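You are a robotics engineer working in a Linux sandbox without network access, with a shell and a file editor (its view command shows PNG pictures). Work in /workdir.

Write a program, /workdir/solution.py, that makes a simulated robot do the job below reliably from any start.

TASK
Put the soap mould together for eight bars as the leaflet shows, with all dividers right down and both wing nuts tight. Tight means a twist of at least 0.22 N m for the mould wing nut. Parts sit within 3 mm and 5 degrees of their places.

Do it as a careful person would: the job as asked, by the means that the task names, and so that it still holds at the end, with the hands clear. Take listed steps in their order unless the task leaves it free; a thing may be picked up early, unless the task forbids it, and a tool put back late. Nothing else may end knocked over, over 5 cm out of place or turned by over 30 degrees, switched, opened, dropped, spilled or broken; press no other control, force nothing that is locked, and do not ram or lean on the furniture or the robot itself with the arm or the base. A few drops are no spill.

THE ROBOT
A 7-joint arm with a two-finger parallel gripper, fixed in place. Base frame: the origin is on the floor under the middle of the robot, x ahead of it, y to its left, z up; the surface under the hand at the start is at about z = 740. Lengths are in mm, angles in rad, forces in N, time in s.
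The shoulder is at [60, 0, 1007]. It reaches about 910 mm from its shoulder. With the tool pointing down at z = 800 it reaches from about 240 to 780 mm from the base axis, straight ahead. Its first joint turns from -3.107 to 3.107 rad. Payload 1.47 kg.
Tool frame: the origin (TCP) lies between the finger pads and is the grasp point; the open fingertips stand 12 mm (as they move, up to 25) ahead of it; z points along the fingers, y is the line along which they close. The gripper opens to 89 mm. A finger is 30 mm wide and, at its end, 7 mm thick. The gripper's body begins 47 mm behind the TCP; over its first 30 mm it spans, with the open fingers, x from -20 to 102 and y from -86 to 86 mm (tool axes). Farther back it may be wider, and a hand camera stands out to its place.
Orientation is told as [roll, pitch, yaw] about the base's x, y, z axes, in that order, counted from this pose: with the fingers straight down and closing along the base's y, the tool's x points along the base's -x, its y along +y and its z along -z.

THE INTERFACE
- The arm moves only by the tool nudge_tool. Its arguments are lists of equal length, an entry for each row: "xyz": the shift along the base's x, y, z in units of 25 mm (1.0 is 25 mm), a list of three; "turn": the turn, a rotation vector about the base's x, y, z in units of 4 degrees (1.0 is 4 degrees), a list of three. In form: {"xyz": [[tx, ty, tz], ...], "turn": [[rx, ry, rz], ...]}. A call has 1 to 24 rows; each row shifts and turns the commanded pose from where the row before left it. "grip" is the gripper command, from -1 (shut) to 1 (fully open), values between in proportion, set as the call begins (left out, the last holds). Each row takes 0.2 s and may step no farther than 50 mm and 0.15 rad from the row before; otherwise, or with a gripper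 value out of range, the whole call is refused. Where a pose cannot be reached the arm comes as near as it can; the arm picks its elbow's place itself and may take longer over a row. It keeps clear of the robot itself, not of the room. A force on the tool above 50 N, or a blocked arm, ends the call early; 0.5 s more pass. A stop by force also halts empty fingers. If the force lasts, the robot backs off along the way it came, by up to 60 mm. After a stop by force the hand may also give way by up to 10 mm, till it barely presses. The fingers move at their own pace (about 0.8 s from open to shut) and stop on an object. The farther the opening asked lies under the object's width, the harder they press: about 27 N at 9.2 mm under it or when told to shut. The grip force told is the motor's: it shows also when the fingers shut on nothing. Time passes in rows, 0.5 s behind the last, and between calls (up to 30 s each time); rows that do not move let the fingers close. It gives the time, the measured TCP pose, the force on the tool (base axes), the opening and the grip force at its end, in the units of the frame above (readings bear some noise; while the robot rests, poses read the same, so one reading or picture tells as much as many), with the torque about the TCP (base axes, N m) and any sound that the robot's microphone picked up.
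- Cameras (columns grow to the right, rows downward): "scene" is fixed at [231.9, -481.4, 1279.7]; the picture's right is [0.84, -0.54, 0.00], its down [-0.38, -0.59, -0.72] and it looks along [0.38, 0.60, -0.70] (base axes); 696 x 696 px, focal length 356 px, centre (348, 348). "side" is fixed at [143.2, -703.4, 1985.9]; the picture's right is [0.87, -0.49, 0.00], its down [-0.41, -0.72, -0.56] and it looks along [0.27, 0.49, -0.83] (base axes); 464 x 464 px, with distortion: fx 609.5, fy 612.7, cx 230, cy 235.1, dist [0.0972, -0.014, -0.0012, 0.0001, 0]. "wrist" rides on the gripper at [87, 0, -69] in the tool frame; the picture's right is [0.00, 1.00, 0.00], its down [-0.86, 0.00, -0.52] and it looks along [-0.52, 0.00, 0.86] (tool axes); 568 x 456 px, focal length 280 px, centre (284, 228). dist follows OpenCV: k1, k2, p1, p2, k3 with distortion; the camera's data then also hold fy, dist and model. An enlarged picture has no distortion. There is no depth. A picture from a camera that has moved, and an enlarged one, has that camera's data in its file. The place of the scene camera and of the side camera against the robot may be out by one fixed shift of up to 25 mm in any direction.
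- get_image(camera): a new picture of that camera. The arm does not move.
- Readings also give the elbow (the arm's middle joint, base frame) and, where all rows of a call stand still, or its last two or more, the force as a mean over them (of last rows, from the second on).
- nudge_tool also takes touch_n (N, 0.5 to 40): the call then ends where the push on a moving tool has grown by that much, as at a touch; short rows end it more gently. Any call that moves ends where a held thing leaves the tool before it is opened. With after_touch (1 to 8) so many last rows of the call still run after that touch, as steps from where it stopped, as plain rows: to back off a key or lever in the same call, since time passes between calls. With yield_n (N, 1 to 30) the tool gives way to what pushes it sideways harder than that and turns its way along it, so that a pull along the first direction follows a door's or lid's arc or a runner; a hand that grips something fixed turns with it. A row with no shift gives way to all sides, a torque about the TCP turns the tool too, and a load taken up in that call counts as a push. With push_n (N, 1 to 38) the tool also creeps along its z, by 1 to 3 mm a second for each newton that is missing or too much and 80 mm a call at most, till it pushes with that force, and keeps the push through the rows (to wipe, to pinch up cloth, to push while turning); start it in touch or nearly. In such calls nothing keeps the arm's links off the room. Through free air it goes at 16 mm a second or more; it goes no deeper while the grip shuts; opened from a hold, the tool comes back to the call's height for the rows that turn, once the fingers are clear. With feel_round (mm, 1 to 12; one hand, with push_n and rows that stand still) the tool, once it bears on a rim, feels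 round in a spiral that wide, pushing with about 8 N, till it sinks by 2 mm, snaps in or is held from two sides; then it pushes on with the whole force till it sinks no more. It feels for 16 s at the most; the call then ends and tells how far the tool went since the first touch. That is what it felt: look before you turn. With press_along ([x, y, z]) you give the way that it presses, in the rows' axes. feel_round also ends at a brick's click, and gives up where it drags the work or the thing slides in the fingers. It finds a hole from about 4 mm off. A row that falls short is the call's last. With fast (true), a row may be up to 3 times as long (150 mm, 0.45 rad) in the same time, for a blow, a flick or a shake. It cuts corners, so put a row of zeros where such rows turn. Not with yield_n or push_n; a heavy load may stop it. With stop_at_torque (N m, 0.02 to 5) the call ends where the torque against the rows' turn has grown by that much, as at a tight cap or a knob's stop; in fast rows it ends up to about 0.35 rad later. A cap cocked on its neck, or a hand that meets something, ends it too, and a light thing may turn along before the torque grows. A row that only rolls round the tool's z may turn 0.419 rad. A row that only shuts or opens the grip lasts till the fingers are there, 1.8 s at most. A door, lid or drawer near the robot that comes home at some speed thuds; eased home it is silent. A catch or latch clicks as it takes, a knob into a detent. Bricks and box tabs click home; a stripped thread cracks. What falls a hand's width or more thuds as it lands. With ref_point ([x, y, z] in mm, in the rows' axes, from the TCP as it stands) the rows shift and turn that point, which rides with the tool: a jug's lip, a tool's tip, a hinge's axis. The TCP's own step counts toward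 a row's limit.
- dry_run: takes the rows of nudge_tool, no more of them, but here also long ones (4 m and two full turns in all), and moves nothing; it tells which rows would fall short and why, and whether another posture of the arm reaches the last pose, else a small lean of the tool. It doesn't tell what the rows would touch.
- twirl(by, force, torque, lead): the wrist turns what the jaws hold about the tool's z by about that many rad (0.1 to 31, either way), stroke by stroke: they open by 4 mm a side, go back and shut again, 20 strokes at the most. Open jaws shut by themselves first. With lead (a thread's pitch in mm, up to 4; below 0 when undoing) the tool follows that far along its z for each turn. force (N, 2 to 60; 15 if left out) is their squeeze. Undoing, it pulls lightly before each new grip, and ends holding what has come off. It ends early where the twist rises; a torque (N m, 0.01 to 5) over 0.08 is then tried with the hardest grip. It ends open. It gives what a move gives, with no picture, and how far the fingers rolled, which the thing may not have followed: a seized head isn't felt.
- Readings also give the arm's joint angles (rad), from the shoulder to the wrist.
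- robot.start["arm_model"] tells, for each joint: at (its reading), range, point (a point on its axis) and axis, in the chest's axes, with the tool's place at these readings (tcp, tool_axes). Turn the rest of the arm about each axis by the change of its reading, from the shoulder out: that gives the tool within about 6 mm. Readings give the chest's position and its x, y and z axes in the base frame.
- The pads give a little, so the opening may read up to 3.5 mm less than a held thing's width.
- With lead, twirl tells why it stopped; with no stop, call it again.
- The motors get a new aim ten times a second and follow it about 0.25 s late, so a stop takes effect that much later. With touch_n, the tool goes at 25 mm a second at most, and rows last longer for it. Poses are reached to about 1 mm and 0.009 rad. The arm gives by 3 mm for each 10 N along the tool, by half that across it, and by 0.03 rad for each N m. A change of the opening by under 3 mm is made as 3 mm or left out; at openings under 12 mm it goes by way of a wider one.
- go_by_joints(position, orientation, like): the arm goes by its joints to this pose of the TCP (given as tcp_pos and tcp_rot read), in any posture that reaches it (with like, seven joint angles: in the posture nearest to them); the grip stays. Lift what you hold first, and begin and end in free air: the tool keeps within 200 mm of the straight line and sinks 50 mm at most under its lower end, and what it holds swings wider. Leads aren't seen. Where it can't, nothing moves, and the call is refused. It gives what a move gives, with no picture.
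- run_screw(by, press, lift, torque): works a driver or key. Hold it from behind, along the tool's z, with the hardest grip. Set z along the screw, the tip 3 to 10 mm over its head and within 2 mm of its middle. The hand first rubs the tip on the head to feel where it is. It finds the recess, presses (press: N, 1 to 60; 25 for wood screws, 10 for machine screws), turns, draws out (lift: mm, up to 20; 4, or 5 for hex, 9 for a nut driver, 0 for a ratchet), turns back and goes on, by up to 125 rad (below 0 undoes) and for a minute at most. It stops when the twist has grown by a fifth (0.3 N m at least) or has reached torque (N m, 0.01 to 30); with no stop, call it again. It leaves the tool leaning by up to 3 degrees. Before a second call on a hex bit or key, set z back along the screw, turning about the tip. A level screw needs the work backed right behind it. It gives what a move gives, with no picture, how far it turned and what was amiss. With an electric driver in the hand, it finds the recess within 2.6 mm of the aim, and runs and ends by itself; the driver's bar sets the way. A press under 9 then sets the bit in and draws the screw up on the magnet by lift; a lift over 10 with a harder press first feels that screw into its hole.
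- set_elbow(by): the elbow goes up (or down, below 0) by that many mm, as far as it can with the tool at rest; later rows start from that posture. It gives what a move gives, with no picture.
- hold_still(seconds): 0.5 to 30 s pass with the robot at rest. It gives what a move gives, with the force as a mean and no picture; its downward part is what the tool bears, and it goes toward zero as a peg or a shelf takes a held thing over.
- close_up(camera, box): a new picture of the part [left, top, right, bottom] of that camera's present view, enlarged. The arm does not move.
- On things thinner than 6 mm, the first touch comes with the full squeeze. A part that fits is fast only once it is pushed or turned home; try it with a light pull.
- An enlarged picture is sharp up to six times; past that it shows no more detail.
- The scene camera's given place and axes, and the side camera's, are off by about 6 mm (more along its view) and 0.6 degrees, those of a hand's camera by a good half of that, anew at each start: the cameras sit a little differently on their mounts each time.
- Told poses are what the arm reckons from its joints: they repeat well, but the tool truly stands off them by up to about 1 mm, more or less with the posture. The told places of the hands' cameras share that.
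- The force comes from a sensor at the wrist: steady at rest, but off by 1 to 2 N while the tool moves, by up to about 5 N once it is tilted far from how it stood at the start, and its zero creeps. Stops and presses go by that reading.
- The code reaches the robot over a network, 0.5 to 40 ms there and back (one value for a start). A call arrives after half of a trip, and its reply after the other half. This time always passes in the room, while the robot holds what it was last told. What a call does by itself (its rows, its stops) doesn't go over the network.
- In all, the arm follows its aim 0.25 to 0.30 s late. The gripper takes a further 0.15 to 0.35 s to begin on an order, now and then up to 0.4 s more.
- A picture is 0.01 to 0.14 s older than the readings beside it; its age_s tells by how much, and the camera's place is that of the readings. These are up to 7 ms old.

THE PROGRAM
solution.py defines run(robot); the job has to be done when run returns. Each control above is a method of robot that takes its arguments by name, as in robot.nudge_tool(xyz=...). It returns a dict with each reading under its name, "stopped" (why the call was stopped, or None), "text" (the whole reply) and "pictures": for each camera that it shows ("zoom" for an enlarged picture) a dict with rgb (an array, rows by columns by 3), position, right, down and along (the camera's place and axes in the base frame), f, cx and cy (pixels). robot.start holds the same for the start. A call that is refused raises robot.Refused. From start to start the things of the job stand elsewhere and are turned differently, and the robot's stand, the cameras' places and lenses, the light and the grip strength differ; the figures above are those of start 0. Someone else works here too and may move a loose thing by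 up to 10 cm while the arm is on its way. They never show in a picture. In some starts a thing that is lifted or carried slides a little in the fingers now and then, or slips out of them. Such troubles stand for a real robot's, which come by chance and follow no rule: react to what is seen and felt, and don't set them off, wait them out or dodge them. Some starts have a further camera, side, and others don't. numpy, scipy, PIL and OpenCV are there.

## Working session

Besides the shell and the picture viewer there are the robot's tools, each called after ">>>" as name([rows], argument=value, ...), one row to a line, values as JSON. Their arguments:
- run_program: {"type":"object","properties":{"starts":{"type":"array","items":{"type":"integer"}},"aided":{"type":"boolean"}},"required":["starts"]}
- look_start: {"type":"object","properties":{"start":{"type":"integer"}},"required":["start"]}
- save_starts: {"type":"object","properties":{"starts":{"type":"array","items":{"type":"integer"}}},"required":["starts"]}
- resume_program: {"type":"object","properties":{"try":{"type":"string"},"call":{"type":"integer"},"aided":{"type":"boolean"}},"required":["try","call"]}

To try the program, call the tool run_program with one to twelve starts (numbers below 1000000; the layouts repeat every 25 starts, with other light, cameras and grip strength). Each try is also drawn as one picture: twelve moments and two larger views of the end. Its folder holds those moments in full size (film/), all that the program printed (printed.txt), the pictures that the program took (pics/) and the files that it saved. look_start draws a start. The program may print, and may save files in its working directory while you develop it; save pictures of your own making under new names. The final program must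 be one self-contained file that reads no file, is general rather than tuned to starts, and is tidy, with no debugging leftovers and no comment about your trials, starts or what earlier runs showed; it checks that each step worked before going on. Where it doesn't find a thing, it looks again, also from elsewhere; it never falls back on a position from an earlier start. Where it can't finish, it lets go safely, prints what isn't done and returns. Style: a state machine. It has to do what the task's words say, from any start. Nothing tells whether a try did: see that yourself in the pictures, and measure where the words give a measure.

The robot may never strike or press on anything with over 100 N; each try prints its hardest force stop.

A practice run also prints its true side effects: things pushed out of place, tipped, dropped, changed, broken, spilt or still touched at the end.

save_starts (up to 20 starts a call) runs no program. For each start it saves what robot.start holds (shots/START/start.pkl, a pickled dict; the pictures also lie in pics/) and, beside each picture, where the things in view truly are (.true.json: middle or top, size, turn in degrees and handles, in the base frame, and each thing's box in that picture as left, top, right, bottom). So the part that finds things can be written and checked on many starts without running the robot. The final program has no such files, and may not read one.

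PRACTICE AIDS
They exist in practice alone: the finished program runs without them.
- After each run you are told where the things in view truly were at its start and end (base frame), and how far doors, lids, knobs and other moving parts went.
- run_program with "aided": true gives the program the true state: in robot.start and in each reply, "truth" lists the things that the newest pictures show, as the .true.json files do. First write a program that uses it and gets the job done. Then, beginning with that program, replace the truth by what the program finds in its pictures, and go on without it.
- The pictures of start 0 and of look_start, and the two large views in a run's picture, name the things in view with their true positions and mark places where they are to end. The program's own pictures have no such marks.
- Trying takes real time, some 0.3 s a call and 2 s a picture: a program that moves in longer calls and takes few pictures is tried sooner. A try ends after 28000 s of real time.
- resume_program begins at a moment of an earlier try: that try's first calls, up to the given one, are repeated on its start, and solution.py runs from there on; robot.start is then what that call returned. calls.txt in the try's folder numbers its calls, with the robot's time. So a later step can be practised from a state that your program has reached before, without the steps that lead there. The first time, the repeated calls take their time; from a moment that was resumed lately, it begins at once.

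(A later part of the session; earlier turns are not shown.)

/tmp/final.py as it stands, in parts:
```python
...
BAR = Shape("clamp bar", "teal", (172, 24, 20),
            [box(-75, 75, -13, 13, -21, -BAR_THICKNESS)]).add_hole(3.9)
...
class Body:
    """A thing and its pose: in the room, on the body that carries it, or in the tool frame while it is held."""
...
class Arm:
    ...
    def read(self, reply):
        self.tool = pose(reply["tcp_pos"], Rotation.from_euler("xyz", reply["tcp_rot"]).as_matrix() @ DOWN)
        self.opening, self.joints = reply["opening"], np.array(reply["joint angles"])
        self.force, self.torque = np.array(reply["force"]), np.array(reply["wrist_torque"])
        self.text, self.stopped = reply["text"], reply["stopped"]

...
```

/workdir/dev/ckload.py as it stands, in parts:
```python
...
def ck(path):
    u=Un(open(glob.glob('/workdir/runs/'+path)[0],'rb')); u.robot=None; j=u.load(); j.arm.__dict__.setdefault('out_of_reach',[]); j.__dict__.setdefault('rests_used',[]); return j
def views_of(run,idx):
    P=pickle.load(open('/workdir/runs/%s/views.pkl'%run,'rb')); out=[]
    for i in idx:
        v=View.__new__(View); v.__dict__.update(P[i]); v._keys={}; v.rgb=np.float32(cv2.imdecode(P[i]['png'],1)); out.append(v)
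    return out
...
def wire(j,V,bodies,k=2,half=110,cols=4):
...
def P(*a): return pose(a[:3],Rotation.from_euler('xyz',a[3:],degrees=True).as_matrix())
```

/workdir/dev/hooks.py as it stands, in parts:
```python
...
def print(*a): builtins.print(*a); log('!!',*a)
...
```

```bash
cd /workdir; ls runs/051_start166/pics | head -20; ls runs/051_start166/pics | sed -n '90,130p'; W=260 ./lg runs/051_start166 | sed -n '470,570p' | grep -v -E 'best|rect' | head -40;  W=260 ./lg runs/051_start166 | sed -n '470,570p' | grep -E 'CD|LD' | cut -c1-200 | head -50
```

```text
000_scene.json
000_scene.png
000_side.json
000_side.png
000_wrist.json
000_wrist.png
007_wrist.json
007_wrist.png
011_wrist.json
011_wrist.png
015_wrist.json
015_wrist.png
018_wrist.json
018_wrist.png
022_wrist.json
022_wrist.png
028_wrist.json
028_wrist.png
032_wrist.json
032_wrist.png
1214_wrist.png
1216_wrist.json
1216_wrist.png
1218_wrist.json
1218_wrist.png
1219_wrist.json
1219_wrist.png
1226_wrist.json
1226_wrist.png
1267_wrist.json
1267_wrist.png
1269_wrist.json
1269_wrist.png
1271_wrist.json
1271_wrist.png
1273_wrist.json
1273_wrist.png
1274_wrist.json
1274_wrist.png
1282_wrist.json
1282_wrist.png
1324_wrist.json
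1324_wrist.png
1326_wrist.json
1326_wrist.png
1328_wrist.json
1328_wrist.png
1330_wrist.json
1330_wrist.png
1331_wrist.json
1331_wrist.png
1338_wrist.json
1338_wrist.png
1380_wrist.json
1380_wrist.png
1382_wrist.json
1382_wrist.png
1384_wrist.json
1384_wrist.png
1386_wrist.json
1386_wrist.png
 #343 n24 p 373.4 -308.8 1055.7 F 0.3 -0.1 -0.1 M -0.01 0.03 -0.01 o88.7 
 #344 n2 p 330.7 -349.3 1061.9 F 0.2 -0.3 -0.2 M 0.02 0.02 0.00 o88.7 e 0.2 0.3 0.3
 #345 s by=100 p 330.8 -349.3 1061.7 F 0.4 -0.1 -0.1 M -0.01 0.04 -0.02 o88.7 
 #346 n1 p 330.0 -350.2 1061.6 F 0.4 0.0 -0.1 M -0.02 0.04 -0.02 o88.7 e -0.5 -0.6 0.0
 #348 n7 p 548.4 -333.2 1061.7 F 0.6 0.0 -0.1 M -0.01 0.06 -0.01 o88.7 e -1.1 -0.4 0.1
 #349 n1 p 548.9 -332.7 1061.8 F 0.4 -0.1 0.0 M 0.00 0.04 -0.01 o88.7 e -0.6 0.1 0.2
 #351 n10 p 405.2 -107.5 1061.2 F 0.4 -0.3 0.3 M 0.03 0.06 0.01 o88.7 e -0.2 0.4 -0.4
 #352 n1 p 405.6 -108.4 1061.4 F 0.6 0.0 0.0 M -0.01 0.06 -0.01 o88.7 e 0.2 -0.5 -0.2
 #354 n10 p 651.7 -1.8 1061.3 F 0.7 -0.2 -0.3 M 0.01 0.06 0.02 o88.7 e -0.1 0.4 -0.3
 #355 n1 p 651.4 -2.2 1061.4 F 0.5 -0.1 0.0 M 0.00 0.06 0.01 o88.7 e -0.4 -0.0 -0.2
 #357 n10 p 406.2 103.5 1060.6 F 0.6 -0.2 0.0 M 0.02 0.08 0.03 o88.7 e -0.3 -0.2 -1.0
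 #358 n1 p 405.9 103.1 1061.3 F 0.8 -0.1 0.1 M -0.01 0.10 0.02 o88.7 e -0.6 -0.6 -0.3
 #360 n10 p 551.9 328.7 1062.1 F 0.4 -0.1 0.3 M 0.01 0.05 0.02 o88.7 e 0.3 -0.4 0.5
 #361 s by=100 p 552.0 328.5 1061.7 F 0.4 -0.1 0.0 M 0.01 0.04 0.03 o88.7 
 #362 n1 p 550.8 329.2 1061.5 F 0.5 0.0 0.2 M -0.01 0.06 0.02 o88.7 e -0.8 0.1 -0.1
 #364 n7 p 332.7 346.5 1061.0 F 0.5 0.0 0.2 M -0.03 0.07 0.03 o88.7 e -0.7 -0.2 -0.6
 #365 s by=100 p 332.8 346.6 1061.0 F 0.5 0.2 0.1 M -0.04 0.05 0.02 o88.7 
 #366 n1 p 332.8 346.9 1062.3 F 0.5 0.0 0.3 M -0.03 0.06 0.03 o88.7 e -0.6 0.2 0.7
 #367 n1 p 334.2 346.9 1061.9 F 0.6 0.0 0.2 M -0.03 0.08 0.03 o88.7 e 0.8 0.2 0.3
 fit v[63, 64, 65, 66, 67, 68, 69] B 945/1744 e377 d[0.17 0.12 0.01 -0.01 0.03 -0.03]
 fit v[63, 64, 65, 66, 67, 68, 69] B 969/1768 e398 d[-0.06 -0.04 0.11 -0.06 -0.02 0.02]; LS 456/503 e82 d[-0.11 0.18 0.06 0 0 -0.03]; SE 292/318 e43 d[-1.08 0.32 0.09 -0.03 0 0.06]; SE 332/366 e42 d[1.26 -0.02 0.13 0 0 -0.05]
 best v[59, 60, 61, 62] CD 0/0 e0 [534.78 -324.65 795.94 | 0.01 -0.00 -0.04] d[0. 0 0. 0 0. 0.]
 best v[59, 60, 61, 62] CD 6/101 e2 [508.81 -0.78 841.08 | -0.10 -20.45 146.02] d[1.09 1.23 0.82 -0.03 0.02 -0.25]
 best v[59, 60, 61, 62] LD 37/101 e1 [480.08 -42.68 857.42 | -0.16 -0.25 55.82] d[480.08 -42.68 857.42 -0.03 -0.31 55.82]
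 rect LD 0.18 [441.88 276.24 791.59 | 90.81 1.12 -90.44]
 rect LD 0.16 [442.22 274.57 797.32 | 84.40 2.62 -89.74]
 rect LD 0.85 [489.88 281.01 795.13 | -1.15 0.80 -90.04]
 best v[59, 60, 61, 62] LD 502/530 e70 [490.10 281.38 795.83 | -1.31 0.11 -89.93] d[-0.38 0.2 0.69 -0.16 -0.69 0.1]
 best v[59, 60, 61, 62] LD 465/538 e0 [489.37 292.87 745.80 | 179.17 0.08 -89.93] d[0.13 -0.33 -48.73 180. -0.04 -1.83]
 best v[59, 60, 61, 62] LD 409/559 e0 [488.95 326.99 745.89 | 178.75 0.06 -89.92] d[0.82 0.2 -48.92 179.91 0.09 -0.14]
 rect LD 0.83 [490.07 281.06 795.20 | -31.63 -0.12 -89.83]
 best v[59, 60, 61, 62] LD 529/931 e98 [490.12 281.43 795.54 | -28.33 0.00 -89.93] d[-0.37 -0.14 0.32 3.3 0.16 -0.03]
 best v[59, 60, 61, 62] LD 500/529 e69 [490.09 281.40 795.78 | 18.42 0.05 -89.91] d[-0.27 -0.02 0.18 -2.41 0.75 0.01]
 best v[59, 60, 61, 62] LD 473/1035 e9 [463.27 292.76 753.75 | 147.60 0.07 -89.92] d[-0.31 -0.71 -47.81 -0.21 -179.76 3.1]
 rect LD 0.62 [468.48 246.98 878.29 | 75.40 88.82 164.67]
 best v[59, 60, 61, 62] LD 29/34 e29 [467.85 245.55 884.97 | 31.66 88.39 121.81] d[-6.67 0.74 -1.4 -0.89 -1.06 -0.29]
 best v[59, 60, 61, 62] LD 32/34 e32 [473.51 226.28 863.14 | 46.09 -88.44 -135.91] d[-0.9 0 -0.21 0.19 1. -180.]
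 best v[59, 60, 61, 62] LD 33/34 e33 [467.53 174.02 885.08 | -96.23 88.97 173.79] d[-4.99 -0.38 1.11 -1. 1.14 0.13]
 rect LD 0.64 [421.51 179.07 876.12 | -96.35 61.20 174.34]
 best v[59, 60, 61, 62] LD 37/325 e32 [422.25 181.32 877.41 | -99.39 61.80 172.14] d[-1.38 0.09 -2.32 -1.11 0.96 0.73]
 best v[59, 60, 61, 62] LD 32/34 e32 [456.60 185.07 865.32 | 127.01 -79.93 -36.01] d[-2.81 -0.39 -0.41 -0.05 -0.41 -179.87]
 best v[59, 60, 61, 62] LD 44/325 e32 [417.91 236.62 894.78 | -72.87 -59.36 -13.99] d[2.65 0.7 -0.81 0.4 -1.17 -179.07]
 best v[59, 60, 61, 62] LD 502/530 e70 [490.10 281.38 795.84 | -1.43 0.10 -89.93] d[0 0 0.02 -0.13 -0.01 -0.]
 best v[59, 60, 61, 62] CD 14/37 e0 [451.77 -85.57 831.65 | -0.11 1.73 145.61] d[451.77 -85.57 831.65 -2.24 0.54 145.61]
 best v[59, 60, 61, 62] CD 7/63 e0 [480.86 -42.59 856.44 | -0.10 0.20 145.81] d[480.86 -42.59 856.44 -0.3 -0.05 145.83]
 best v[59, 60, 61, 62] CD 8/106 e0 [509.86 0.00 835.04 | -0.10 0.79 145.73] d[509.86 0 835.04 -1.04 0.18 145.74]
 rect CD 0.13 [538.54 270.10 794.11 | 89.15 0.04 90.19]
 rect CD 0.13 [491.46 294.50 826.03 | 50.87 0.58 1.41]
 rect CD 0.84 [490.31 332.87 795.57 | 1.15 0.23 -179.24]
 best v[59, 60, 61, 62] CD 299/306 e21 [490.40 333.04 796.20 | 1.49 0.15 -179.37] d[-0.09 -0.15 0.63 0.35 -0.09 -0.13]
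 best v[59, 60, 61, 62] CD 259/320 e3 [508.85 333.18 796.61 | 0.62 -0.07 0.63] d[1.52 0.04 -0.42 -0.28 -0.83 179.99]
 best v[59, 60, 61, 62] CD 227/292 e0 [466.44 332.69 796.55 | 1.47 0.14 -179.36] d[-0.67 -0.31 -0.89 0.32 1.28 -0.45]
 rect CD 0.79 [488.92 333.19 796.35 | -34.38 0.03 0.98]
 best v[59, 60, 61, 62] CD 294/551 e16 [490.05 333.05 796.01 | -33.00 0.22 0.75] d[1.13 0.05 -0.37 1.38 0.28 -0.09]
 best v[59, 60, 61, 62] CD 292/297 e21 [490.41 333.03 796.24 | -14.30 0.14 -179.36] d[0.53 -0.35 -0.64 1.63 0.54 0.36]
 best v[59, 60, 61, 62] CD 10/34 e10 [527.94 87.45 889.72 | -34.12 61.54 -50.52] d[-5.7 0.43 -0.39 1.07 0.6 -0.13]
 rect CD 0.24 [736.47 272.02 816.81 | 94.19 88.85 -172.63]
 rect CD 0.27 [706.04 253.90 832.94 | 139.17 61.74 -146.01]
 best v[59, 60, 61, 62] CD 30/34 e30 [706.12 254.11 833.27 | 139.56 61.90 -145.62] d[-0.38 0.09 0.08 0.04 0 -0.24]
 best v[59, 60, 61, 62] CD 30/139 e30 [717.06 252.26 822.25 | 152.26 61.50 -136.24] d[0.59 0.3 -49.27 179.49 0.14 0.32]
 best v[59, 60, 61, 62] CD 42/213 e30 [708.60 246.99 835.09 | 157.94 -59.82 -37.78] d[-0.71 -0.73 -0.32 -0.1 0.22 179.88]
 best v[59, 60, 61, 62] CD 299/306 e21 [490.36 333.03 796.24 | 1.79 0.14 -179.38] d[0.04 0.01 0.05 0.3 0 -0.]
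 best v[63, 64, 65, 66, 67, 68, 69] CD 351/352 e24 [534.77 -368.73 795.93 | -0.10 0.12 -179.98] d[-0.24 0.09 0 -0.08 0.09 0.05]
 best v[63, 64, 65, 66, 67, 68, 69] CD 348/348 e21 [534.99 -324.72 795.92 | 0.03 -0.02 -0.04] d[0.21 -0.08 -0.01 0.02 -0.02 -0.]
 best v[63, 64, 65, 66, 67, 68, 69] LD 490/499 e63 [490.19 281.36 795.64 | -1.24 0.06 -89.93] d[0.02 0.09 -0.2 0.19 -0.05 -0.01]
 best v[63, 64, 65, 66, 67, 68, 69] CD 315/320 e18 [490.95 333.07 796.01 | 2.37 0.11 -179.32] d[-0.59 -0.04 -0.23 0.57 -0.03 0.06]
```

View /workdir/runs/051_start166/film.png

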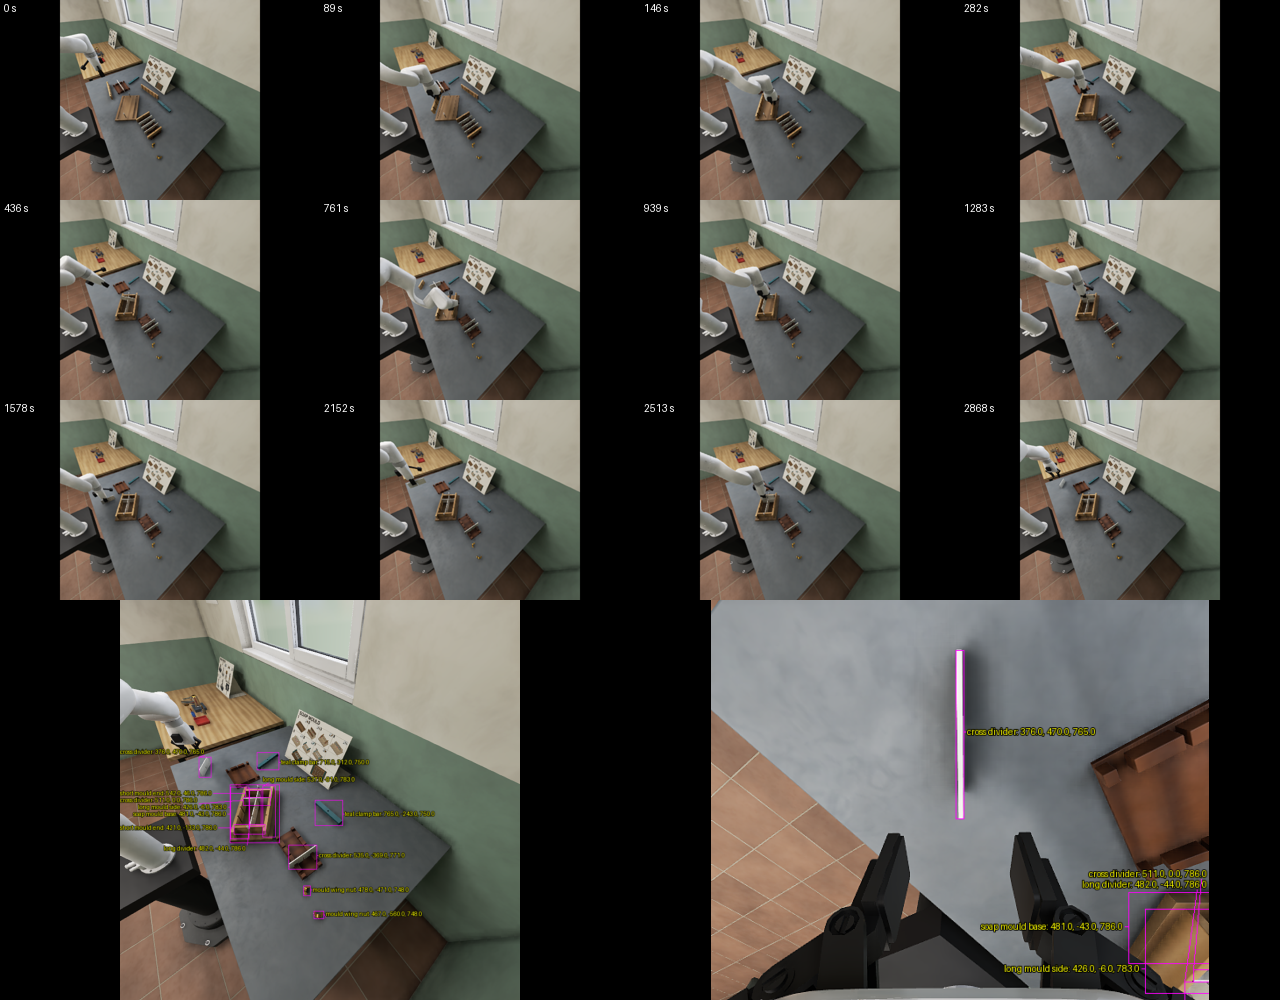

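```bash
cd /workdir; W=220 ./lg runs/051_start164 | grep -n -E '^(==|!!|DROP)' | tail -40; W=220 ./lg runs/051_start164 | awk '/DROP CB/{f=1} f' | grep -E 'CB|DROP' | head -50
```

```text
471:== sink #362
477:== press_home #367
490:== choose #378
491:== approach #378 CD c0.0 seat
496:== take #382
501:== carry #386
510:== touch_off #393
519:== enter #400
533:== sink #411
539:== press_home #416
552:== choose #427
553:== approach #427 CB c0.0 seat
559:== take #432
564:== carry #436
566:DROP CB at [543.09 223.92 897.49 | 0.40 -0.07 100.87] in base [64.38 159.48 127.27]
569:!! Setback: the part has left the fingers
570:== recover #439
575:== search #443
695:!! Setback: not to be found: clamp bar
696:== choose #512
697:== approach #512 CB c5.3 seat
703:== take #517
708:== carry #521
722:== thread_bar #533
728:== sink #537
734:== press_home #542
747:== choose #553
748:== search #553
861:!! Setback: not to be found: clamp bar
862:== choose #621
863:== search #621
966:!! Setback: not to be found: clamp bar
967:== choose #683
968:== search #683
1075:!! Setback: not to be found: clamp bar
1076:== choose #744
1077:== search #744
1185:!! Setback: not to be found: clamp bar
1186:== give_up #808
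1187:!! Not done: a clamp bar, a wing nut, a wing nut
DROP CB at [543.09 223.92 897.49 | 0.40 -0.07 100.87] in base [64.38 159.48 127.27]
 best v[83, 84, 85, 86] CB 0/0 e0 [757.27 -402.27 760.17 | 0.01 -0.28 174.55] d[0. 0 0. 0 0. 0.]
 best v[83, 84, 85, 86] CB 45/362 e0 [358.35 62.18 823.79 | 0.20 0.24 90.82] d[358.35 62.18 823.79 -0.04 0.35 90.83]
 best v[83, 84, 85, 86] CB 67/278 e0 [602.95 65.83 823.34 | 0.21 0.02 90.72] d[602.95 65.83 823.34 0.14 0.18 90.73]
 rect CB 0.27 [474.14 236.13 778.59 | 91.15 -0.39 -78.26]
 best v[83, 84, 85, 86] CB 143/512 e8 [493.18 237.95 781.62 | 88.60 1.77 100.59] d[2.11 2.64 -19.06 -2.19 178.88 0.36]
 best v[83, 84, 85, 86] CB 144/512 e8 [496.71 242.21 770.26 | -88.87 -1.75 -75.73] d[-0.55 3.09 -20.6 180. 0.93 -1.06]
 rect CB 0.74 [502.78 222.74 794.26 | 34.45 21.51 95.30]
 best v[83, 84, 85, 86] CB 294/824 e57 [491.18 214.27 780.68 | -152.99 22.36 95.29] d[-1.87 1.49 -19.61 172.57 -0.67 -1.09]
 best v[83, 84, 85, 86] CB 295/855 e29 [487.56 217.92 789.78 | -121.81 -24.81 -85.64] d[-2.12 -1.5 -20.89 -178.14 3.09 6.76]
 best v[83, 84, 85, 86] CB 157/805 e33 [488.88 204.89 788.74 | -151.74 33.12 93.23] d[-0.89 2.93 1.42 -2.14 -5.69 177.84]
 rect CB 0.20 [500.28 212.94 771.46 | 0.15 -0.35 -79.42]
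 rect CB 0.55 [490.59 221.54 790.35 | -34.38 -23.24 -84.93]
 best v[83, 84, 85, 86] CB 293/854 e17 [491.32 222.00 793.09 | -36.03 -22.94 -84.92] d[0.72 -0.87 2.63 -1.65 0.23 0.18]
 best v[83, 84, 85, 86] CB 288/882 e24 [485.27 223.77 805.95 | -36.06 -24.06 -85.49] d[1.42 -0.48 0.78 -0.47 3.13 5.14]
 rect CB 0.22 [490.03 262.38 855.77 | 43.16 88.77 -39.02]
 rect CB 0.23 [532.69 249.14 872.32 | 55.62 56.50 -20.17]
 best v[87, 88, 89, 90, 91, 92, 93] CB 391/405 e53 [757.99 -402.56 760.00 | -0.06 -0.23 174.48] d[-0.75 0.21 -0.17 -0.07 0.06 -0.06]
 best v[87, 88, 89, 90, 91, 92, 93] CB 3/181 e2 [358.43 62.37 830.33 | 0.09 0.99 90.78] d[358.43 62.37 830.33 -0.72 0.84 90.78]
 best v[87, 88, 89, 90, 91, 92, 93] CB 87/509 e0 [602.93 65.65 818.41 | 0.07 1.03 90.54] d[602.93 65.65 818.41 -0.76 0.87 90.55]
 rect CB 0.29 [715.81 -408.59 783.89 | 88.85 1.02 -5.48]
 best v[87, 88, 89, 90, 91, 92, 93] CB 68/288 e12 [717.49 -388.64 783.14 | 90.97 -0.39 174.55] d[-0.22 -0.36 -20.03 1. -179.99 -0.28]
 best v[87, 88, 89, 90, 91, 92, 93] CB 122/291 e12 [743.30 -389.70 770.81 | 89.09 1.05 174.56] d[-3.31 -8.57 0.33 0.23 0.27 0.09]
 best v[87, 88, 89, 90, 91, 92, 93] CB 130/295 e13 [747.28 -411.81 761.70 | -89.10 -0.38 174.61] d[-4.69 -3.48 -20.09 179.75 2.41 1.21]
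 rect CB 0.63 [489.03 214.88 784.50 | 133.00 24.61 93.39]
 best v[87, 88, 89, 90, 91, 92, 93] CB 274/826 e32 [491.05 215.32 784.44 | 126.71 22.02 94.46] d[0.32 1.45 1.43 -6.71 2.42 1.36]
 best v[87, 88, 89, 90, 91, 92, 93] CB 126/825 e60 [496.89 214.59 780.89 | 153.15 -21.85 -83.38] d[0.24 1.16 -2.05 0.12 0.66 0.35]
 best v[87, 88, 89, 90, 91, 92, 93] CB 145/702 e27 [486.15 218.47 791.99 | -130.04 -37.06 -89.03] d[-1.06 -0.92 -23.18 -178.86 -0.11 -0.46]
 rect CB 0.31 [751.17 -402.26 773.80 | 0.23 1.10 -4.75]
 best v[87, 88, 89, 90, 91, 92, 93] CB 265/381 e30 [754.20 -402.13 765.69 | -0.43 -0.11 -5.47] d[3.16 0.34 -8.05 -0.65 -1.21 -0.73]
 best v[87, 88, 89, 90, 91, 92, 93] CB 236/372 e11 [741.58 -400.81 774.13 | -0.45 -0.70 174.52] d[-2.72 -0.4 -2.83 0.71 0.44 0.75]
 rect CB 0.51 [488.95 221.53 796.17 | 34.29 25.25 93.52]
 best v[87, 88, 89, 90, 91, 92, 93] CB 358/872 e29 [489.24 219.35 798.20 | 33.68 25.06 94.18] d[-2.86 0.38 0.83 -0.9 0.18 0.61]
 best v[87, 88, 89, 90, 91, 92, 93] CB 328/858 e32 [488.03 221.78 802.38 | -36.40 -21.93 -84.75] d[3.19 -6.4 -4.44 -2.89 -4.28 179.12]
 best v[87, 88, 89, 90, 91, 92, 93] CB 206/729 e20 [489.38 209.26 803.49 | -36.04 -34.66 -88.29] d[-1.54 -1.34 1.08 -0.95 1.54 2.29]
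 rect CB 0.28 [487.58 143.92 860.04 | -135.01 88.38 -151.04]
 best v[87, 88, 89, 90, 91, 92, 93] CB 9/44 e9 [467.37 148.97 859.63 | 37.82 88.52 -158.07] d[0.84 -0.72 -20.8 179.87 0.37 -0.03]
 rect CB 0.40 [442.21 117.99 873.47 | -142.18 53.06 -149.16]
 best v[87, 88, 89, 90, 91, 92, 93] CB 33/269 e17 [442.15 118.66 872.67 | 144.36 -53.18 29.02] d[0.46 0.91 0.2 -0.87 -1.13 -179.06]
 best v[87, 88, 89, 90, 91, 92, 93] CB 23/323 e9 [430.15 140.07 871.92 | 139.08 49.34 -167.72] d[-0.68 -0.54 -0.24 0.07 0.94 0.49]
 best v[87, 88, 89, 90, 91, 92, 93] CB 20/326 e13 [429.54 169.15 874.49 | -32.64 55.49 150.17] d[-0.35 -1.56 -19.46 -179.5 1.74 -0.56]
 best v[94, 95, 96, 97, 98, 99, 100] CB 305/355 e51 [757.69 -402.67 760.03 | -0.07 -0.21 174.56] d[-0.46 0.35 -0.14 -0.08 0.07 0.01]
 best v[94, 95, 96, 97, 98, 99, 100] CB 308/356 e51 [757.83 -402.72 759.90 | -0.15 -0.20 174.57] d[-0.15 0.04 -0.13 -0.08 0.01 0.01]
 best v[94, 95, 96, 97, 98, 99, 100] CB 10/217 e7 [359.25 61.81 823.24 | 0.10 -0.22 90.41] d[359.25 61.81 823.24 0.25 -0.1 90.42]
 best v[94, 95, 96, 97, 98, 99, 100] CB 97/465 e4 [602.63 65.46 823.42 | 0.11 -0.99 90.79] d[602.63 65.46 823.42 0.87 -0.69 90.8]
 rect CB 0.26 [483.33 211.73 766.01 | 88.85 0.40 -80.33]
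 best v[94, 95, 96, 97, 98, 99, 100] CB 126/354 e3 [500.61 214.54 765.73 | -90.75 -0.27 -79.09] d[0.13 0.07 -17.51 -179.6 -1.07 1.92]
 best v[94, 95, 96, 97, 98, 99, 100] CB 120/392 e11 [479.71 224.10 787.87 | -88.77 1.29 97.85] d[-0.99 0.12 -18.45 -179.94 0.25 1.03]
 rect CB 0.75 [488.55 214.22 779.19 | 136.17 23.06 95.35]
 best v[94, 95, 96, 97, 98, 99, 100] CB 273/685 e28 [488.54 212.76 780.52 | 139.70 23.16 94.69] d[-1.87 0.35 -0.58 3.78 -0.48 0.38]
```

View /workdir/runs/051_start164/film.png

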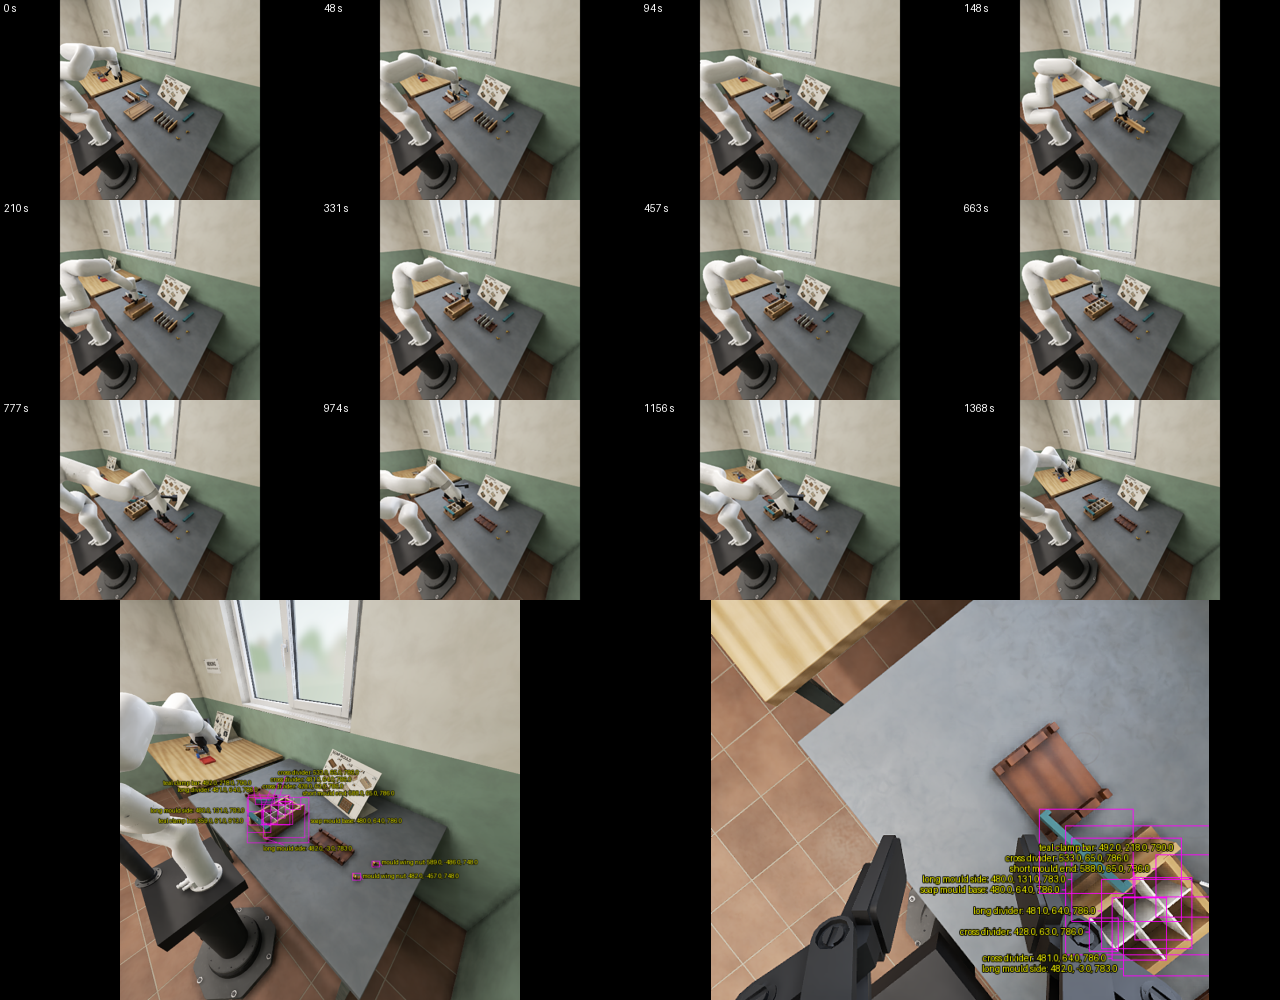

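```bash
cd /workdir; cat src/d_find.py; cat dev/ckload.py
```

```text
# ---------------------------------------------------------------- finding things on the table

HALF_TURN = spin(EZ * math.pi)


def outline_mask(eye, view, frame, solids, grow=0):
    """The pixels that the boxes cover."""
    mask = np.zeros((view.height, view.width), np.uint8)
    to_camera = inv(eye.camera(view)) @ frame
    for solid in grown(solids, grow):
        points = apply(to_camera, corners(solid))
        if points[:, 2].max() > 10:
            points[:, 2] = np.maximum(points[:, 2], 10)
            cv2.fillConvexPoly(mask, cv2.convexHull(np.int32(np.round(view.pixels(points)))), 1)
    return mask > 0


def skin(solids, spacing=16.0):
    """Points over the faces of the boxes."""
    points = []
    for low, high in solids:
        grid = np.array(list(itertools.product(*(np.linspace(a, b, math.ceil((b - a) / spacing) + 1)
                                                 for a, b in zip(low, high)))))
        points.append(grid[np.any((grid == low) | (grid == high), axis=1)])
    return np.concatenate(points)


def hand_skin(opening):
    return skin(np.r_[finger_boxes(opening), HAND_BOXES[:5]])


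def table_grid(area):
    """A table of points, 3 mm apart, over an area of the table."""
    (x0, y0), (x1, y1) = area
    return np.float32(np.moveaxis(np.mgrid[x0:x1:3, y0:y1:3, TABLE_Z:TABLE_Z + 1], 0, -1)[:, :, 0])


class Relief:
    """The height of the known things over a grid on the table."""
    CELL, ORIGIN, CELLS = 3.0, np.array([0.0, -900.0]), (400, 600)

    def __init__(self, bodies, grow=0.0):
        self.heights = np.full(self.CELLS, TABLE_Z)
        for body in bodies:
            for solid in grown(body.shape.hull, grow):
                low, high = np.sort(self.cell_of(apply(body.frame, corners(solid))), axis=0)[[0, -1]]
                window = tuple(slice(first, last + 1) for first, last in zip(low, high))
                places = self.ORIGIN + self.CELL * np.moveaxis(np.mgrid[window], 0, -1)
                above = np.dstack([places, np.full(places.shape[:2], 2000)])
                tops = 2000 - first_hit(above, -EZ, body.frame, solid[None])
                self.heights[window] = np.maximum(self.heights[window], tops)

    def cell_of(self, points):
        return np.clip(np.int32((points[..., :2] - self.ORIGIN) / self.CELL + 0.5), 0, np.subtract(self.CELLS, 1))

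    def under(self, points):
        cells = self.cell_of(points)
        return self.heights[cells[..., 0], cells[..., 1]]


@dataclass
class Attitude:
    """A way to rest: the turn that brings a face up, that face's heights, and the span of its roll, pitch and yaw."""
    face: np.ndarray
    heights: tuple
    spans: tuple = (0.0, 0.0, math.pi)


class Search:
    """Looks in several views for a part's upper face: a rectangle of its colour, brighter than what is round it."""

    def __init__(self, eye, views, known):
        self.eye, self.views, self.known = eye, views, []
        self.random = np.random.default_rng(len(known))
        hands = [outline_mask(eye, view, view.tool, np.r_[finger_boxes(view.opening), HAND_BOXES[:1]], 3)
                 for view in views]
        self.depths = [np.where(hand, 0, 3000).astype(np.float32) for hand in hands]
        self.covers = [np.full(depth.shape, "", "U5") for depth in self.depths]
        self.add(*known)

    def add(self, *bodies):
        """Takes bodies as known: they hide what is behind them and account for their own colour."""
        self.known += bodies
        self.relief = Relief([body for body in self.known if not body.held], -1.0)
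        for body, (view, depth, cover) in itertools.product(bodies, zip(self.views, self.depths, self.covers)):
            frame = view.frame_of(body)
            rows, columns = np.nonzero(outline_mask(self.eye, view, frame, body.shape.hull, 3))
            start, rays = self.eye.camera(view)[:3, 3], self.eye.rays(view, np.c_[columns, rows])
            depth[rows, columns] = np.minimum(depth[rows, columns], first_hit(start, rays, frame, body.shape.hull))
            cover[rows, columns] = body.shape.colour.split()[-1]

    def layers(self, colour):
        """For each view: the key channel, the colour's likeness, its part that is not accounted for, and depth."""
        for view, depth, cover in zip(self.views, self.depths, self.covers):
            like = view.likeness(colour)
            key = view.key(colour) / view.grey().mean() if colour in KEY_CHANNEL else like
            yield np.float32(np.dstack([key, like, like * (cover != colour.split()[-1]), depth]))

    def readings(self, layers, points):
        """What each view's layers hold at a table of points, and which of these the view shows."""
        for view, layer in zip(self.views, layers):
            to_camera = np.float32(inv(self.eye.camera(view)))
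            in_camera = (points.reshape(-1, 3) @ to_camera[:3, :3].T + to_camera[:3, 3]).reshape(points.shape)
            values = cv2.remap(layer, np.float32(view.pixels(in_camera)), None, cv2.INTER_LINEAR)
            yield values, in_camera[..., 2] < values[..., 3] + 4

    def presence(self, layers, points, own_colour=0.0):
        """How surely the views show the colour at the points, counting less where known things have it."""
        total, count = 0.0, 0.5
        for values, shown in self.readings(layers, points):
            total = total + shown * (values[..., 2] + own_colour * (values[..., 1] - values[..., 2]))
            count = count + shown
        return total / count

    def scores(self, layers, size, centres, axes, blur):
        """How well rectangles with these centres and axes fit; `blur` is how far their edges may be off."""
        spread = np.linspace(-0.44, 0.44, 6)
        rim = np.array([(x, side / 2, 0) for side in (-1, 1) for x in spread]
                       + [(side / 2, y, 0) for side in (-1, 1) for y in (-0.25, 0.25)])
        out = np.trunc(2 * rim)
        local = np.r_[rim * size - out * np.minimum(blur, size / 2), rim * size + out * (blur + 0.7)]
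        points = np.float32(centres[:, None] + local @ np.swapaxes(axes, 1, 2))
        total, count = 0.0, 0.5
        for values, shown in self.readings(layers, points):
            (inside, outside), shown = np.split(values, 2, axis=1), np.logical_and(*np.split(shown, 2, axis=1))
            step = np.clip(5 * (inside[..., 0] - outside[..., 0]), -0.5, 1)
            total = total + shown * (inside[..., 1] * (0.6 * step + 0.3) + 0.4 * inside[..., 2] - 0.3)
            count = count + shown
        face = points[:, :len(rim)]
        back = face - 0.8 * size[2] * axes[:, None, :, 2]
        sunk = np.maximum(ramp(self.relief.under(back) - back[..., 2], 3, 9).mean(axis=1),
                          ramp(self.relief.under(face) - face[..., 2], -5, -2)[:, :12].mean(axis=1) * (size[2] > 10))
        return (total / count) @ np.r_[np.full(12, 0.7 / 12), np.full(4, 0.3 / 4)] - 0.5 * sunk

    def rectangles(self, shape, attitude, area):
        """The likeliest poses of the shape in this attitude, with their scores."""
        layers, random = list(self.layers(shape.colour)), self.random
        size = np.abs(attitude.face @ shape.size)
        spans = np.array(attitude.spans)
        places = np.float32(random.uniform(np.r_[area[0], attitude.heights[0]], np.r_[area[1], attitude.heights[1]],
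                                           (600, 600, 3)))
        odds = (self.presence(layers, places, 0.5) ** 4).ravel() + 1e-9
        centres = places.reshape(-1, 3)[random.choice(odds.size, 20000, p=odds / odds.sum(dtype=float))]
        angles = random.uniform(-spans, spans, centres.shape) * random.random((len(centres), 1)) ** (1, 1, 0)
        for blur, count in ((5, 400), (5, 300), (4, 300), (4, 200), (3, 200), (3, 100), (2, 100), (2, 100), (1.5, 40)):
            axes = Rotation.from_euler("xyz", angles).as_matrix()
            scores = self.scores(layers, size, centres, axes, blur)
            order = np.argsort(-scores)
            niches = np.round(np.c_[centres / (4 * blur), wrap(angles[:, 2], math.pi) / 0.15])[order]
            best = order[np.sort(np.unique(niches, axis=0, return_index=True)[1])[:count]]
            results = [(scores[k], pose(centres[k], axes[k])) for k in best]
            parents = np.repeat(best, 4000 // len(best))
            stride = blur * random.random((len(parents), 1)) * (np.diff(parents, prepend=-1) == 0)[:, None]
            moves = random.normal(size=(len(parents), 3)) * stride * (4, 1, 2)
            centres = centres[parents] + np.einsum("nij,nj->ni", axes[parents], moves)
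            centres[:, 2] = np.clip(centres[:, 2], *attitude.heights)
            angles = angles[parents] + random.normal(size=(len(parents), 3)) * stride * (5, 4, 2) / size[[1, 0, 0]]
            angles[:, :2] = np.clip(angles[:, :2], -spans[:2], spans[:2])
        to_shape = shift(z=-size[2] / 2) @ pose(axes=attitude.face) @ shift(*-shape.middle)
        return [(score, frame @ to_shape) for score, frame in results]

    def leaflet(self, area):
        """The pose of the leaflet, from the straight edge along which it stands on the table; None if none is seen."""
        places = table_grid(area)
        white = np.uint8(self.presence(self.layers(LEAFLET.colour), places) > 0.45)
        patches = cv2.findContours(white, cv2.RETR_EXTERNAL, cv2.CHAIN_APPROX_SIMPLE)[0]
        if max(map(cv2.contourArea, patches), default=0) < 1000:
            return None
        paper = cv2.fillConvexPoly(0 * white, cv2.convexHull(max(patches, key=cv2.contourArea)), 1) > 0
        fronts = {}
        for yaw in np.arange(-40, 41, 2) * DEG:
            depths = places[paper] @ rot(EZ * yaw)[:, 0]
            fronts[yaw] = places[paper][depths < depths.min() + 14]
        yaw = max(fronts, key=lambda angle: len(fronts[angle]))
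        return flat_pose(*fronts[yaw].mean(axis=0), yaw - math.pi / 2) @ shift(y=-8) @ spin(EX * LEAFLET_SLOPE)

    def brass_spots(self, area):
        """Places where the views agree on brass that lies on top of the known things, the surest first."""
        places = table_grid(area)
        places[..., 2] = self.relief.under(places) + NUT.middle[2]
        amount = cv2.GaussianBlur(np.float32(self.presence(self.layers("brass"), places)), (0, 0), 2.5)
        peaks = (amount == ndimage.maximum_filter(amount, 15)) & (amount > 0.05)
        return sorted(zip(amount[peaks], places[peaks]), key=lambda spot: -spot[0])


# load a checkpoint offline
import glob,os,types,sys
os.chdir('/workdir/tmp')
exec(''.join(open(f).read() for f in sorted(glob.glob('/workdir/src/[a-y]_*.py')))+open('/workdir/dev/hooks.py').read())
os.chdir('/workdir')
def ck(path):
    u=Un(open(glob.glob('/workdir/runs/'+path)[0],'rb')); u.robot=None; j=u.load(); j.arm.__dict__.setdefault('out_of_reach',[]); j.__dict__.setdefault('rests_used',[]); return j
def views_of(run,idx):
    P=pickle.load(open('/workdir/runs/%s/views.pkl'%run,'rb')); out=[]
    for i in idx:
        v=View.__new__(View); v.__dict__.update(P[i]); v._keys={}; v.rgb=np.float32(cv2.imdecode(P[i]['png'],1)); out.append(v)
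    return out
def regather(run,c,idx,verbose=True):
    global log
    j=ck('%s/ck_%d_search.pkl'%(run,c)); j.misses=[]; V=views_of(run,idx); place=j.scene if j.scene is not None else np.array([500,0,0])
    old=log
    if verbose: log=lambda *a: builtins.print(' '.join(map(str,a))[:110]) if a[0].strip().split()[0] in('rect','best') else None
    before=list(j.loose)+j.placed; t=time.time(); j.gather(V,(place[:2]-230,place[:2]+230) if j.scene is not None else WORK_AREA); log=old
    builtins.print('==>',run,c,'%.0fs'%(time.time()-t),[(ab(p.shape),desc(p.frame),p in j.placed) for p in j.loose+j.placed if p not in before],'lacking',[ab(s) for s in j.lacking()])
    return j,V
sys.path.insert(0,'/workdir')
from pk import mont
def wire(j,V,bodies,k=2,half=110,cols=4):
    ims=[]
    for v in V:
        im=cv2.resize(np.clip(v.rgb,0,255).astype(np.uint8),None,fx=k,fy=k,interpolation=cv2.INTER_CUBIC)
        for b,col in zip(bodies,((255,0,0),(0,0,255),(0,255,0))):
            c=(j.eye.project(v,apply(b.frame,corners(b.shape.bounds)))+.5)*k-.5
            for a in range(8):
                for m in (1,2,4):
                    if not a&m: cv2.line(im,tuple(np.int32(c[a]*8)),tuple(np.int32(c[a|m]*8)),col,1,cv2.LINE_AA,3)
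        u=np.int32(j.eye.project(v,bodies[0].middle)*k); h=half*k
        ims.append(np.pad(im,((3*h,3*h),(3*h,3*h),(0,0)))[u[1]+2*h:u[1]+4*h,u[0]+2*h:u[0]+4*h])
    mont(ims,'/workdir/tmp/a.png',cols,[str(v.n) for v in V])
def P(*a): return pose(a[:3],Rotation.from_euler('xyz',a[3:],degrees=True).as_matrix())
```

```bash
cd /workdir; cat > /tmp/t1.py <<'E'
exec(open('/workdir/dev/ckload.py').read())
print(glob.glob('runs/051_start164/ck_*search*'))
j=ck('051_start164/ck_443_search.pkl'); V=views_of('051_start164',[83,84,85,86])
b=Body(BAR,P(502.78,222.74,794.26,34.45,21.51,95.30))
wire(j,V,[b],k=3,half=80,cols=2)
print(BAR.size,BAR.solids)
E
python3 /tmp/t1.py; sed -n '/^class Eye/,$p' src/c_fit.py
```

```text
['runs/051_start164/ck_443_search.pkl', 'runs/051_start164/ck_621_search.pkl', 'runs/051_start164/ck_553_search.pkl', 'runs/051_start164/ck_744_search.pkl', 'runs/051_start164/ck_683_search.pkl']
[172.  24.  20.] [[[-86. -12. -12.]
  [ 86.  12.   0.]]

 [[-86. -12. -20.]
  [-75.  12. -12.]]

 [[ 75. -12. -20.]
  [ 86.  12. -12.]]]
class Eye:
    """The wrist camera: fits the edges of known shapes to its pictures."""

    def __init__(self, picture, tool):
        axes = np.array([picture["right"], picture["down"], picture["along"]], float).T
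        self.mount = inv(tool) @ pose(picture["position"], Rotation.from_matrix(axes).as_matrix())

    def camera(self, view):
        return view.tool @ self.mount

    def project(self, view, points):
        return view.pixels(apply(inv(self.camera(view)), points))

    def rays(self, view, pixels):
        """The rays through the pixels, each reaching 1 mm along the camera's view."""
        plane = (np.asarray(pixels, float) - (view.cx - 0.5, view.cy - 0.5)) / view.f
        return np.concatenate([plane, np.ones(plane.shape[:-1] + (1,))], axis=-1) @ self.camera(view)[:3, :3].T

    def on_level(self, view, pixels, z):
        """Where the rays through the pixels meet the height z."""
        eye, rays = self.camera(view)[:3, 3], self.rays(view, pixels)
        return eye + rays * (z - eye[2]) / rays[..., 2:]

    def centre_on_fingers(self, view):
        """Shifts the camera's seat sideways until the shut fingers stand where the view shows them."""
        tip = apply(inv(self.mount), (15.5, 0, fingertip_reach(0) - 5))
        column, row = view.pixels(tip)
        left = int(column) - 40
        brightness = np.log(cv2.GaussianBlur(view.rgb.sum(axis=2), (0, 0), 0.8) + 60)
        steps = np.gradient(brightness[int(row) - 8:int(row) + 20, left:left + 81], axis=1)
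        mirrored = sum(np.convolve(np.maximum(step, 0), np.maximum(-step, 0)) for step in steps)
        best = 70 + int(mirrored[70:91].argmax())
        before, at, after = mirrored[best - 1:best + 2]
        middle = left + (best + 0.5 * (before - after) / min(before - 2 * at + after, -1e-9)) / 2
        self.mount = shift(y=np.clip((column - middle) * tip[2] / view.f, -1.5, 1.5)) @ self.mount

    def edges_in_sight(self, view, camera, body, others):
        """Edge points of the body's upward faces that the camera sees, and the way out of the face there."""
        frame, shape = view.frame_of(body), body.shape
        axes, eye = frame[:3, :3], camera[:3, 3]
        a_is_up = shape.face_a @ axes[2] > shape.face_b @ axes[2]
        lit = np.where(a_is_up[:, None], shape.face_a, shape.face_b) @ axes.T
        out = np.where(a_is_up[:, None], shape.face_b, shape.face_a) @ axes.T
        points = apply(frame, shape.points)
        level = np.abs(np.sum(lit * (points - apply(frame, shape.middle)), axis=1))
        outermost = (level > np.abs(lit @ axes) @ shape.size / 2 - 0.1) | (shape is BAR)
        keep = (lit[:, 2] > 0.42) & outermost & (np.sum(lit * unit(eye - points), axis=1) > 0.15)
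        in_camera = apply(inv(camera), points)
        keep &= (in_camera[:, 2] > 20) & view.inside(view.pixels(in_camera), 4)
        index = np.flatnonzero(keep)
        blockers = [(view.frame_of(other), other.shape.solids) for other in others if other is not body]
        blockers.append((view.tool, finger_boxes(view.opening) + box(-1, 1, -0.3, 0.3, -1, 1)))
        for step in (-1.0, 1.2):
            for blocker in blockers + [(frame, shape.solids)]:
                if len(index):
                    index = index[~hidden(points[index] + 0.3 * lit[index] + step * out[index], eye, *blocker)]
        return points[index], shape.ways[index] @ axes.T, out[index]

    def measure(self, view, camera, body, others, reach):
        """Looks across each edge, `reach` mm to either side, for the step from the lit face to its surroundings."""
        points, ways, out = self.edges_in_sight(view, camera, body, others)
        if not len(points):
            return None
        to_camera = inv(camera)
        in_camera = apply(to_camera, points)
        pixels = view.pixels(in_camera)
        along = unit(view.pixels(apply(to_camera, points + 0.5 * ways)) - pixels)
        across = along[:, ::-1] * (1, -1)
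        outward = np.sum(across * (view.pixels(apply(to_camera, points + 0.5 * out)) - pixels), axis=1)
        across *= np.sign(outward)[:, None]
        scale = view.f / in_camera[:, 2]
        span = np.maximum(reach * scale, 2.0)
        steps = np.arange(-math.ceil(span.max()) - 2, math.ceil(span.max()) + 2.1, 0.5)
        line = pixels[:, None] + across[:, None] * steps[None, :, None]
        image = view.key(body.shape.colour)
        profile = sum(sample(image, line + along[:, None] * side) for side in (-0.8, 0, 0.8)) / 3
        fall = np.zeros_like(profile)
        fall[:, 2:-2] = (profile[:, :-4] - profile[:, 4:]) / 2
        peak = (fall >= np.roll(fall, 1, 1)) & (fall > np.roll(fall, -1, 1)) & (np.abs(steps) <= span[:, None])
        merit = np.where(peak, np.sqrt(np.maximum(fall, 0)) * np.exp(-0.5 * (steps / span[:, None]) ** 2), 0)
        best = np.clip(merit.argmax(axis=1), 1, len(steps) - 2)
        before, at, after = (fall[np.arange(len(best)), best + k] for k in (-1, 0, 1))
        offset = steps[best] + 0.25 * (before - after) / np.minimum(before - 2 * at + after, -1e-6)
        strength = np.where(merit.max(axis=1) > 0, np.clip((at - 1.5) / 5, 0, 1), 0)
        slope = np.c_[across, -np.sum(across * in_camera[:, :2], axis=1) / in_camera[:, 2]] * scale[:, None]
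        crosswise = np.abs(ways @ view.frame_of(body)[:3, 0]) < 0.5
        return (points, slope @ camera[:3, :3].T, 2 * np.abs(outward),
                (np.where(strength > 0, offset, 0), strength, scale, crosswise))

    def fit(self, views, free, others=(), reaches=(3, 1.5, 0.8, 0.6), mount_slack=None):
        """Moves the bodies in `free` (each with its slack) onto their edges in the views.

        With `mount_slack` (round the TCP) the camera's seat on the hand is fitted too. Gives a Match for each body.
        """
        bodies = list(free)
        everything = bodies + [body for body in others if body not in free]
        first_view = len(bodies) + 1
        drift = slack(0.25, 0.25, 0.25, 0.03, 0.03, 0.03) if len(views) > 1 else np.full(6, 1e-6)
        slacks = np.concatenate([free[body] for body in bodies]
                                + [np.full(6, 1e-6) if mount_slack is None else mount_slack] + [drift] * len(views))
        priors = [body.pose.copy() for body in bodies] + [np.eye(4)] * (1 + len(views))
        state = [frame.copy() for frame in priors]
        matches = {}
        for reach in reaches:
            samples = []
            for v, view in enumerate(views):
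                camera = view.tool @ state[len(bodies)] @ self.mount @ state[first_view + v]
                for b, body in enumerate(bodies):
                    measured = self.measure(view, camera, body, everything, reach)
                    if measured is None:
                        continue
                    points, slope, widening, readings = measured
                    row = np.zeros((len(points), len(state), 6))
                    for mover in {body, body.carrier} & set(bodies):
                        row[:, bodies.index(mover)] = leverage(view.frame_of(mover), points, slope)
                    row[:, len(bodies)] = -leverage(view.tool, points, slope)
                    row[:, first_view + v] = 0 if body.held else -leverage(camera, points, slope)
                    glow = np.outer(EDGE_GLOW * np.hypot(1, 0.4 * widening), np.eye(len(bodies))[b])
                    samples.append((np.c_[row.reshape(len(points), -1) * slacks, glow],
                                    np.full(len(points), b), *readings))
            if not samples:
                return {body: Match() for body in bodies}
            rows, owners, offsets, weights, scales, crosswise = map(np.concatenate, zip(*samples))
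            so_far = np.concatenate([change_between(*pair) for pair in zip(priors, state)]) / slacks
            so_far, noise, rest = np.r_[so_far, np.zeros(len(bodies))], np.hypot(0.35, 0.15 * scales), offsets
            for tolerance in (1.0, 0.7, 0.5, 0.35, 0.25, 0.25):
                limit = np.maximum(tolerance * reach * scales, 1.2 * noise)
                weight = weights / (1 + (rest / limit) ** 2) ** 2 / (2 * noise) ** 2
                step = np.linalg.solve(rows.T @ (rows * weight[:, None]) + np.eye(len(so_far)),
                                       rows.T @ (weight * offsets) - so_far)
                rest = offsets - rows @ step
            changes = (step[:len(slacks)] * slacks).reshape(-1, 6)
            state = [nudged(frame, change) for frame, change in zip(state, changes)]
            found = ramp(weights, 0, 0.4) * (np.abs(rest) < 2.5 * noise)
            for b, body in enumerate(bodies):
                body.pose, own = state[b], owners == b
                matches[body] = Match(int(own.sum()), found[own].sum(), found[own & crosswise].sum())
        if mount_slack is not None:
            self.mount = state[len(bodies)] @ self.mount
        return matches

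    def best_fit(self, views, body, starts, freedom, others, reaches):
        """Fits the body from each of several poses and leaves it at the one that matches best."""
        trials = []
        for start in starts:
            body.pose = start
            trials.append((self.fit(views, {body: freedom}, others, reaches)[body], body.pose))
        match, body.pose = max(trials, key=lambda trial: trial[0].merit)
        return match
```

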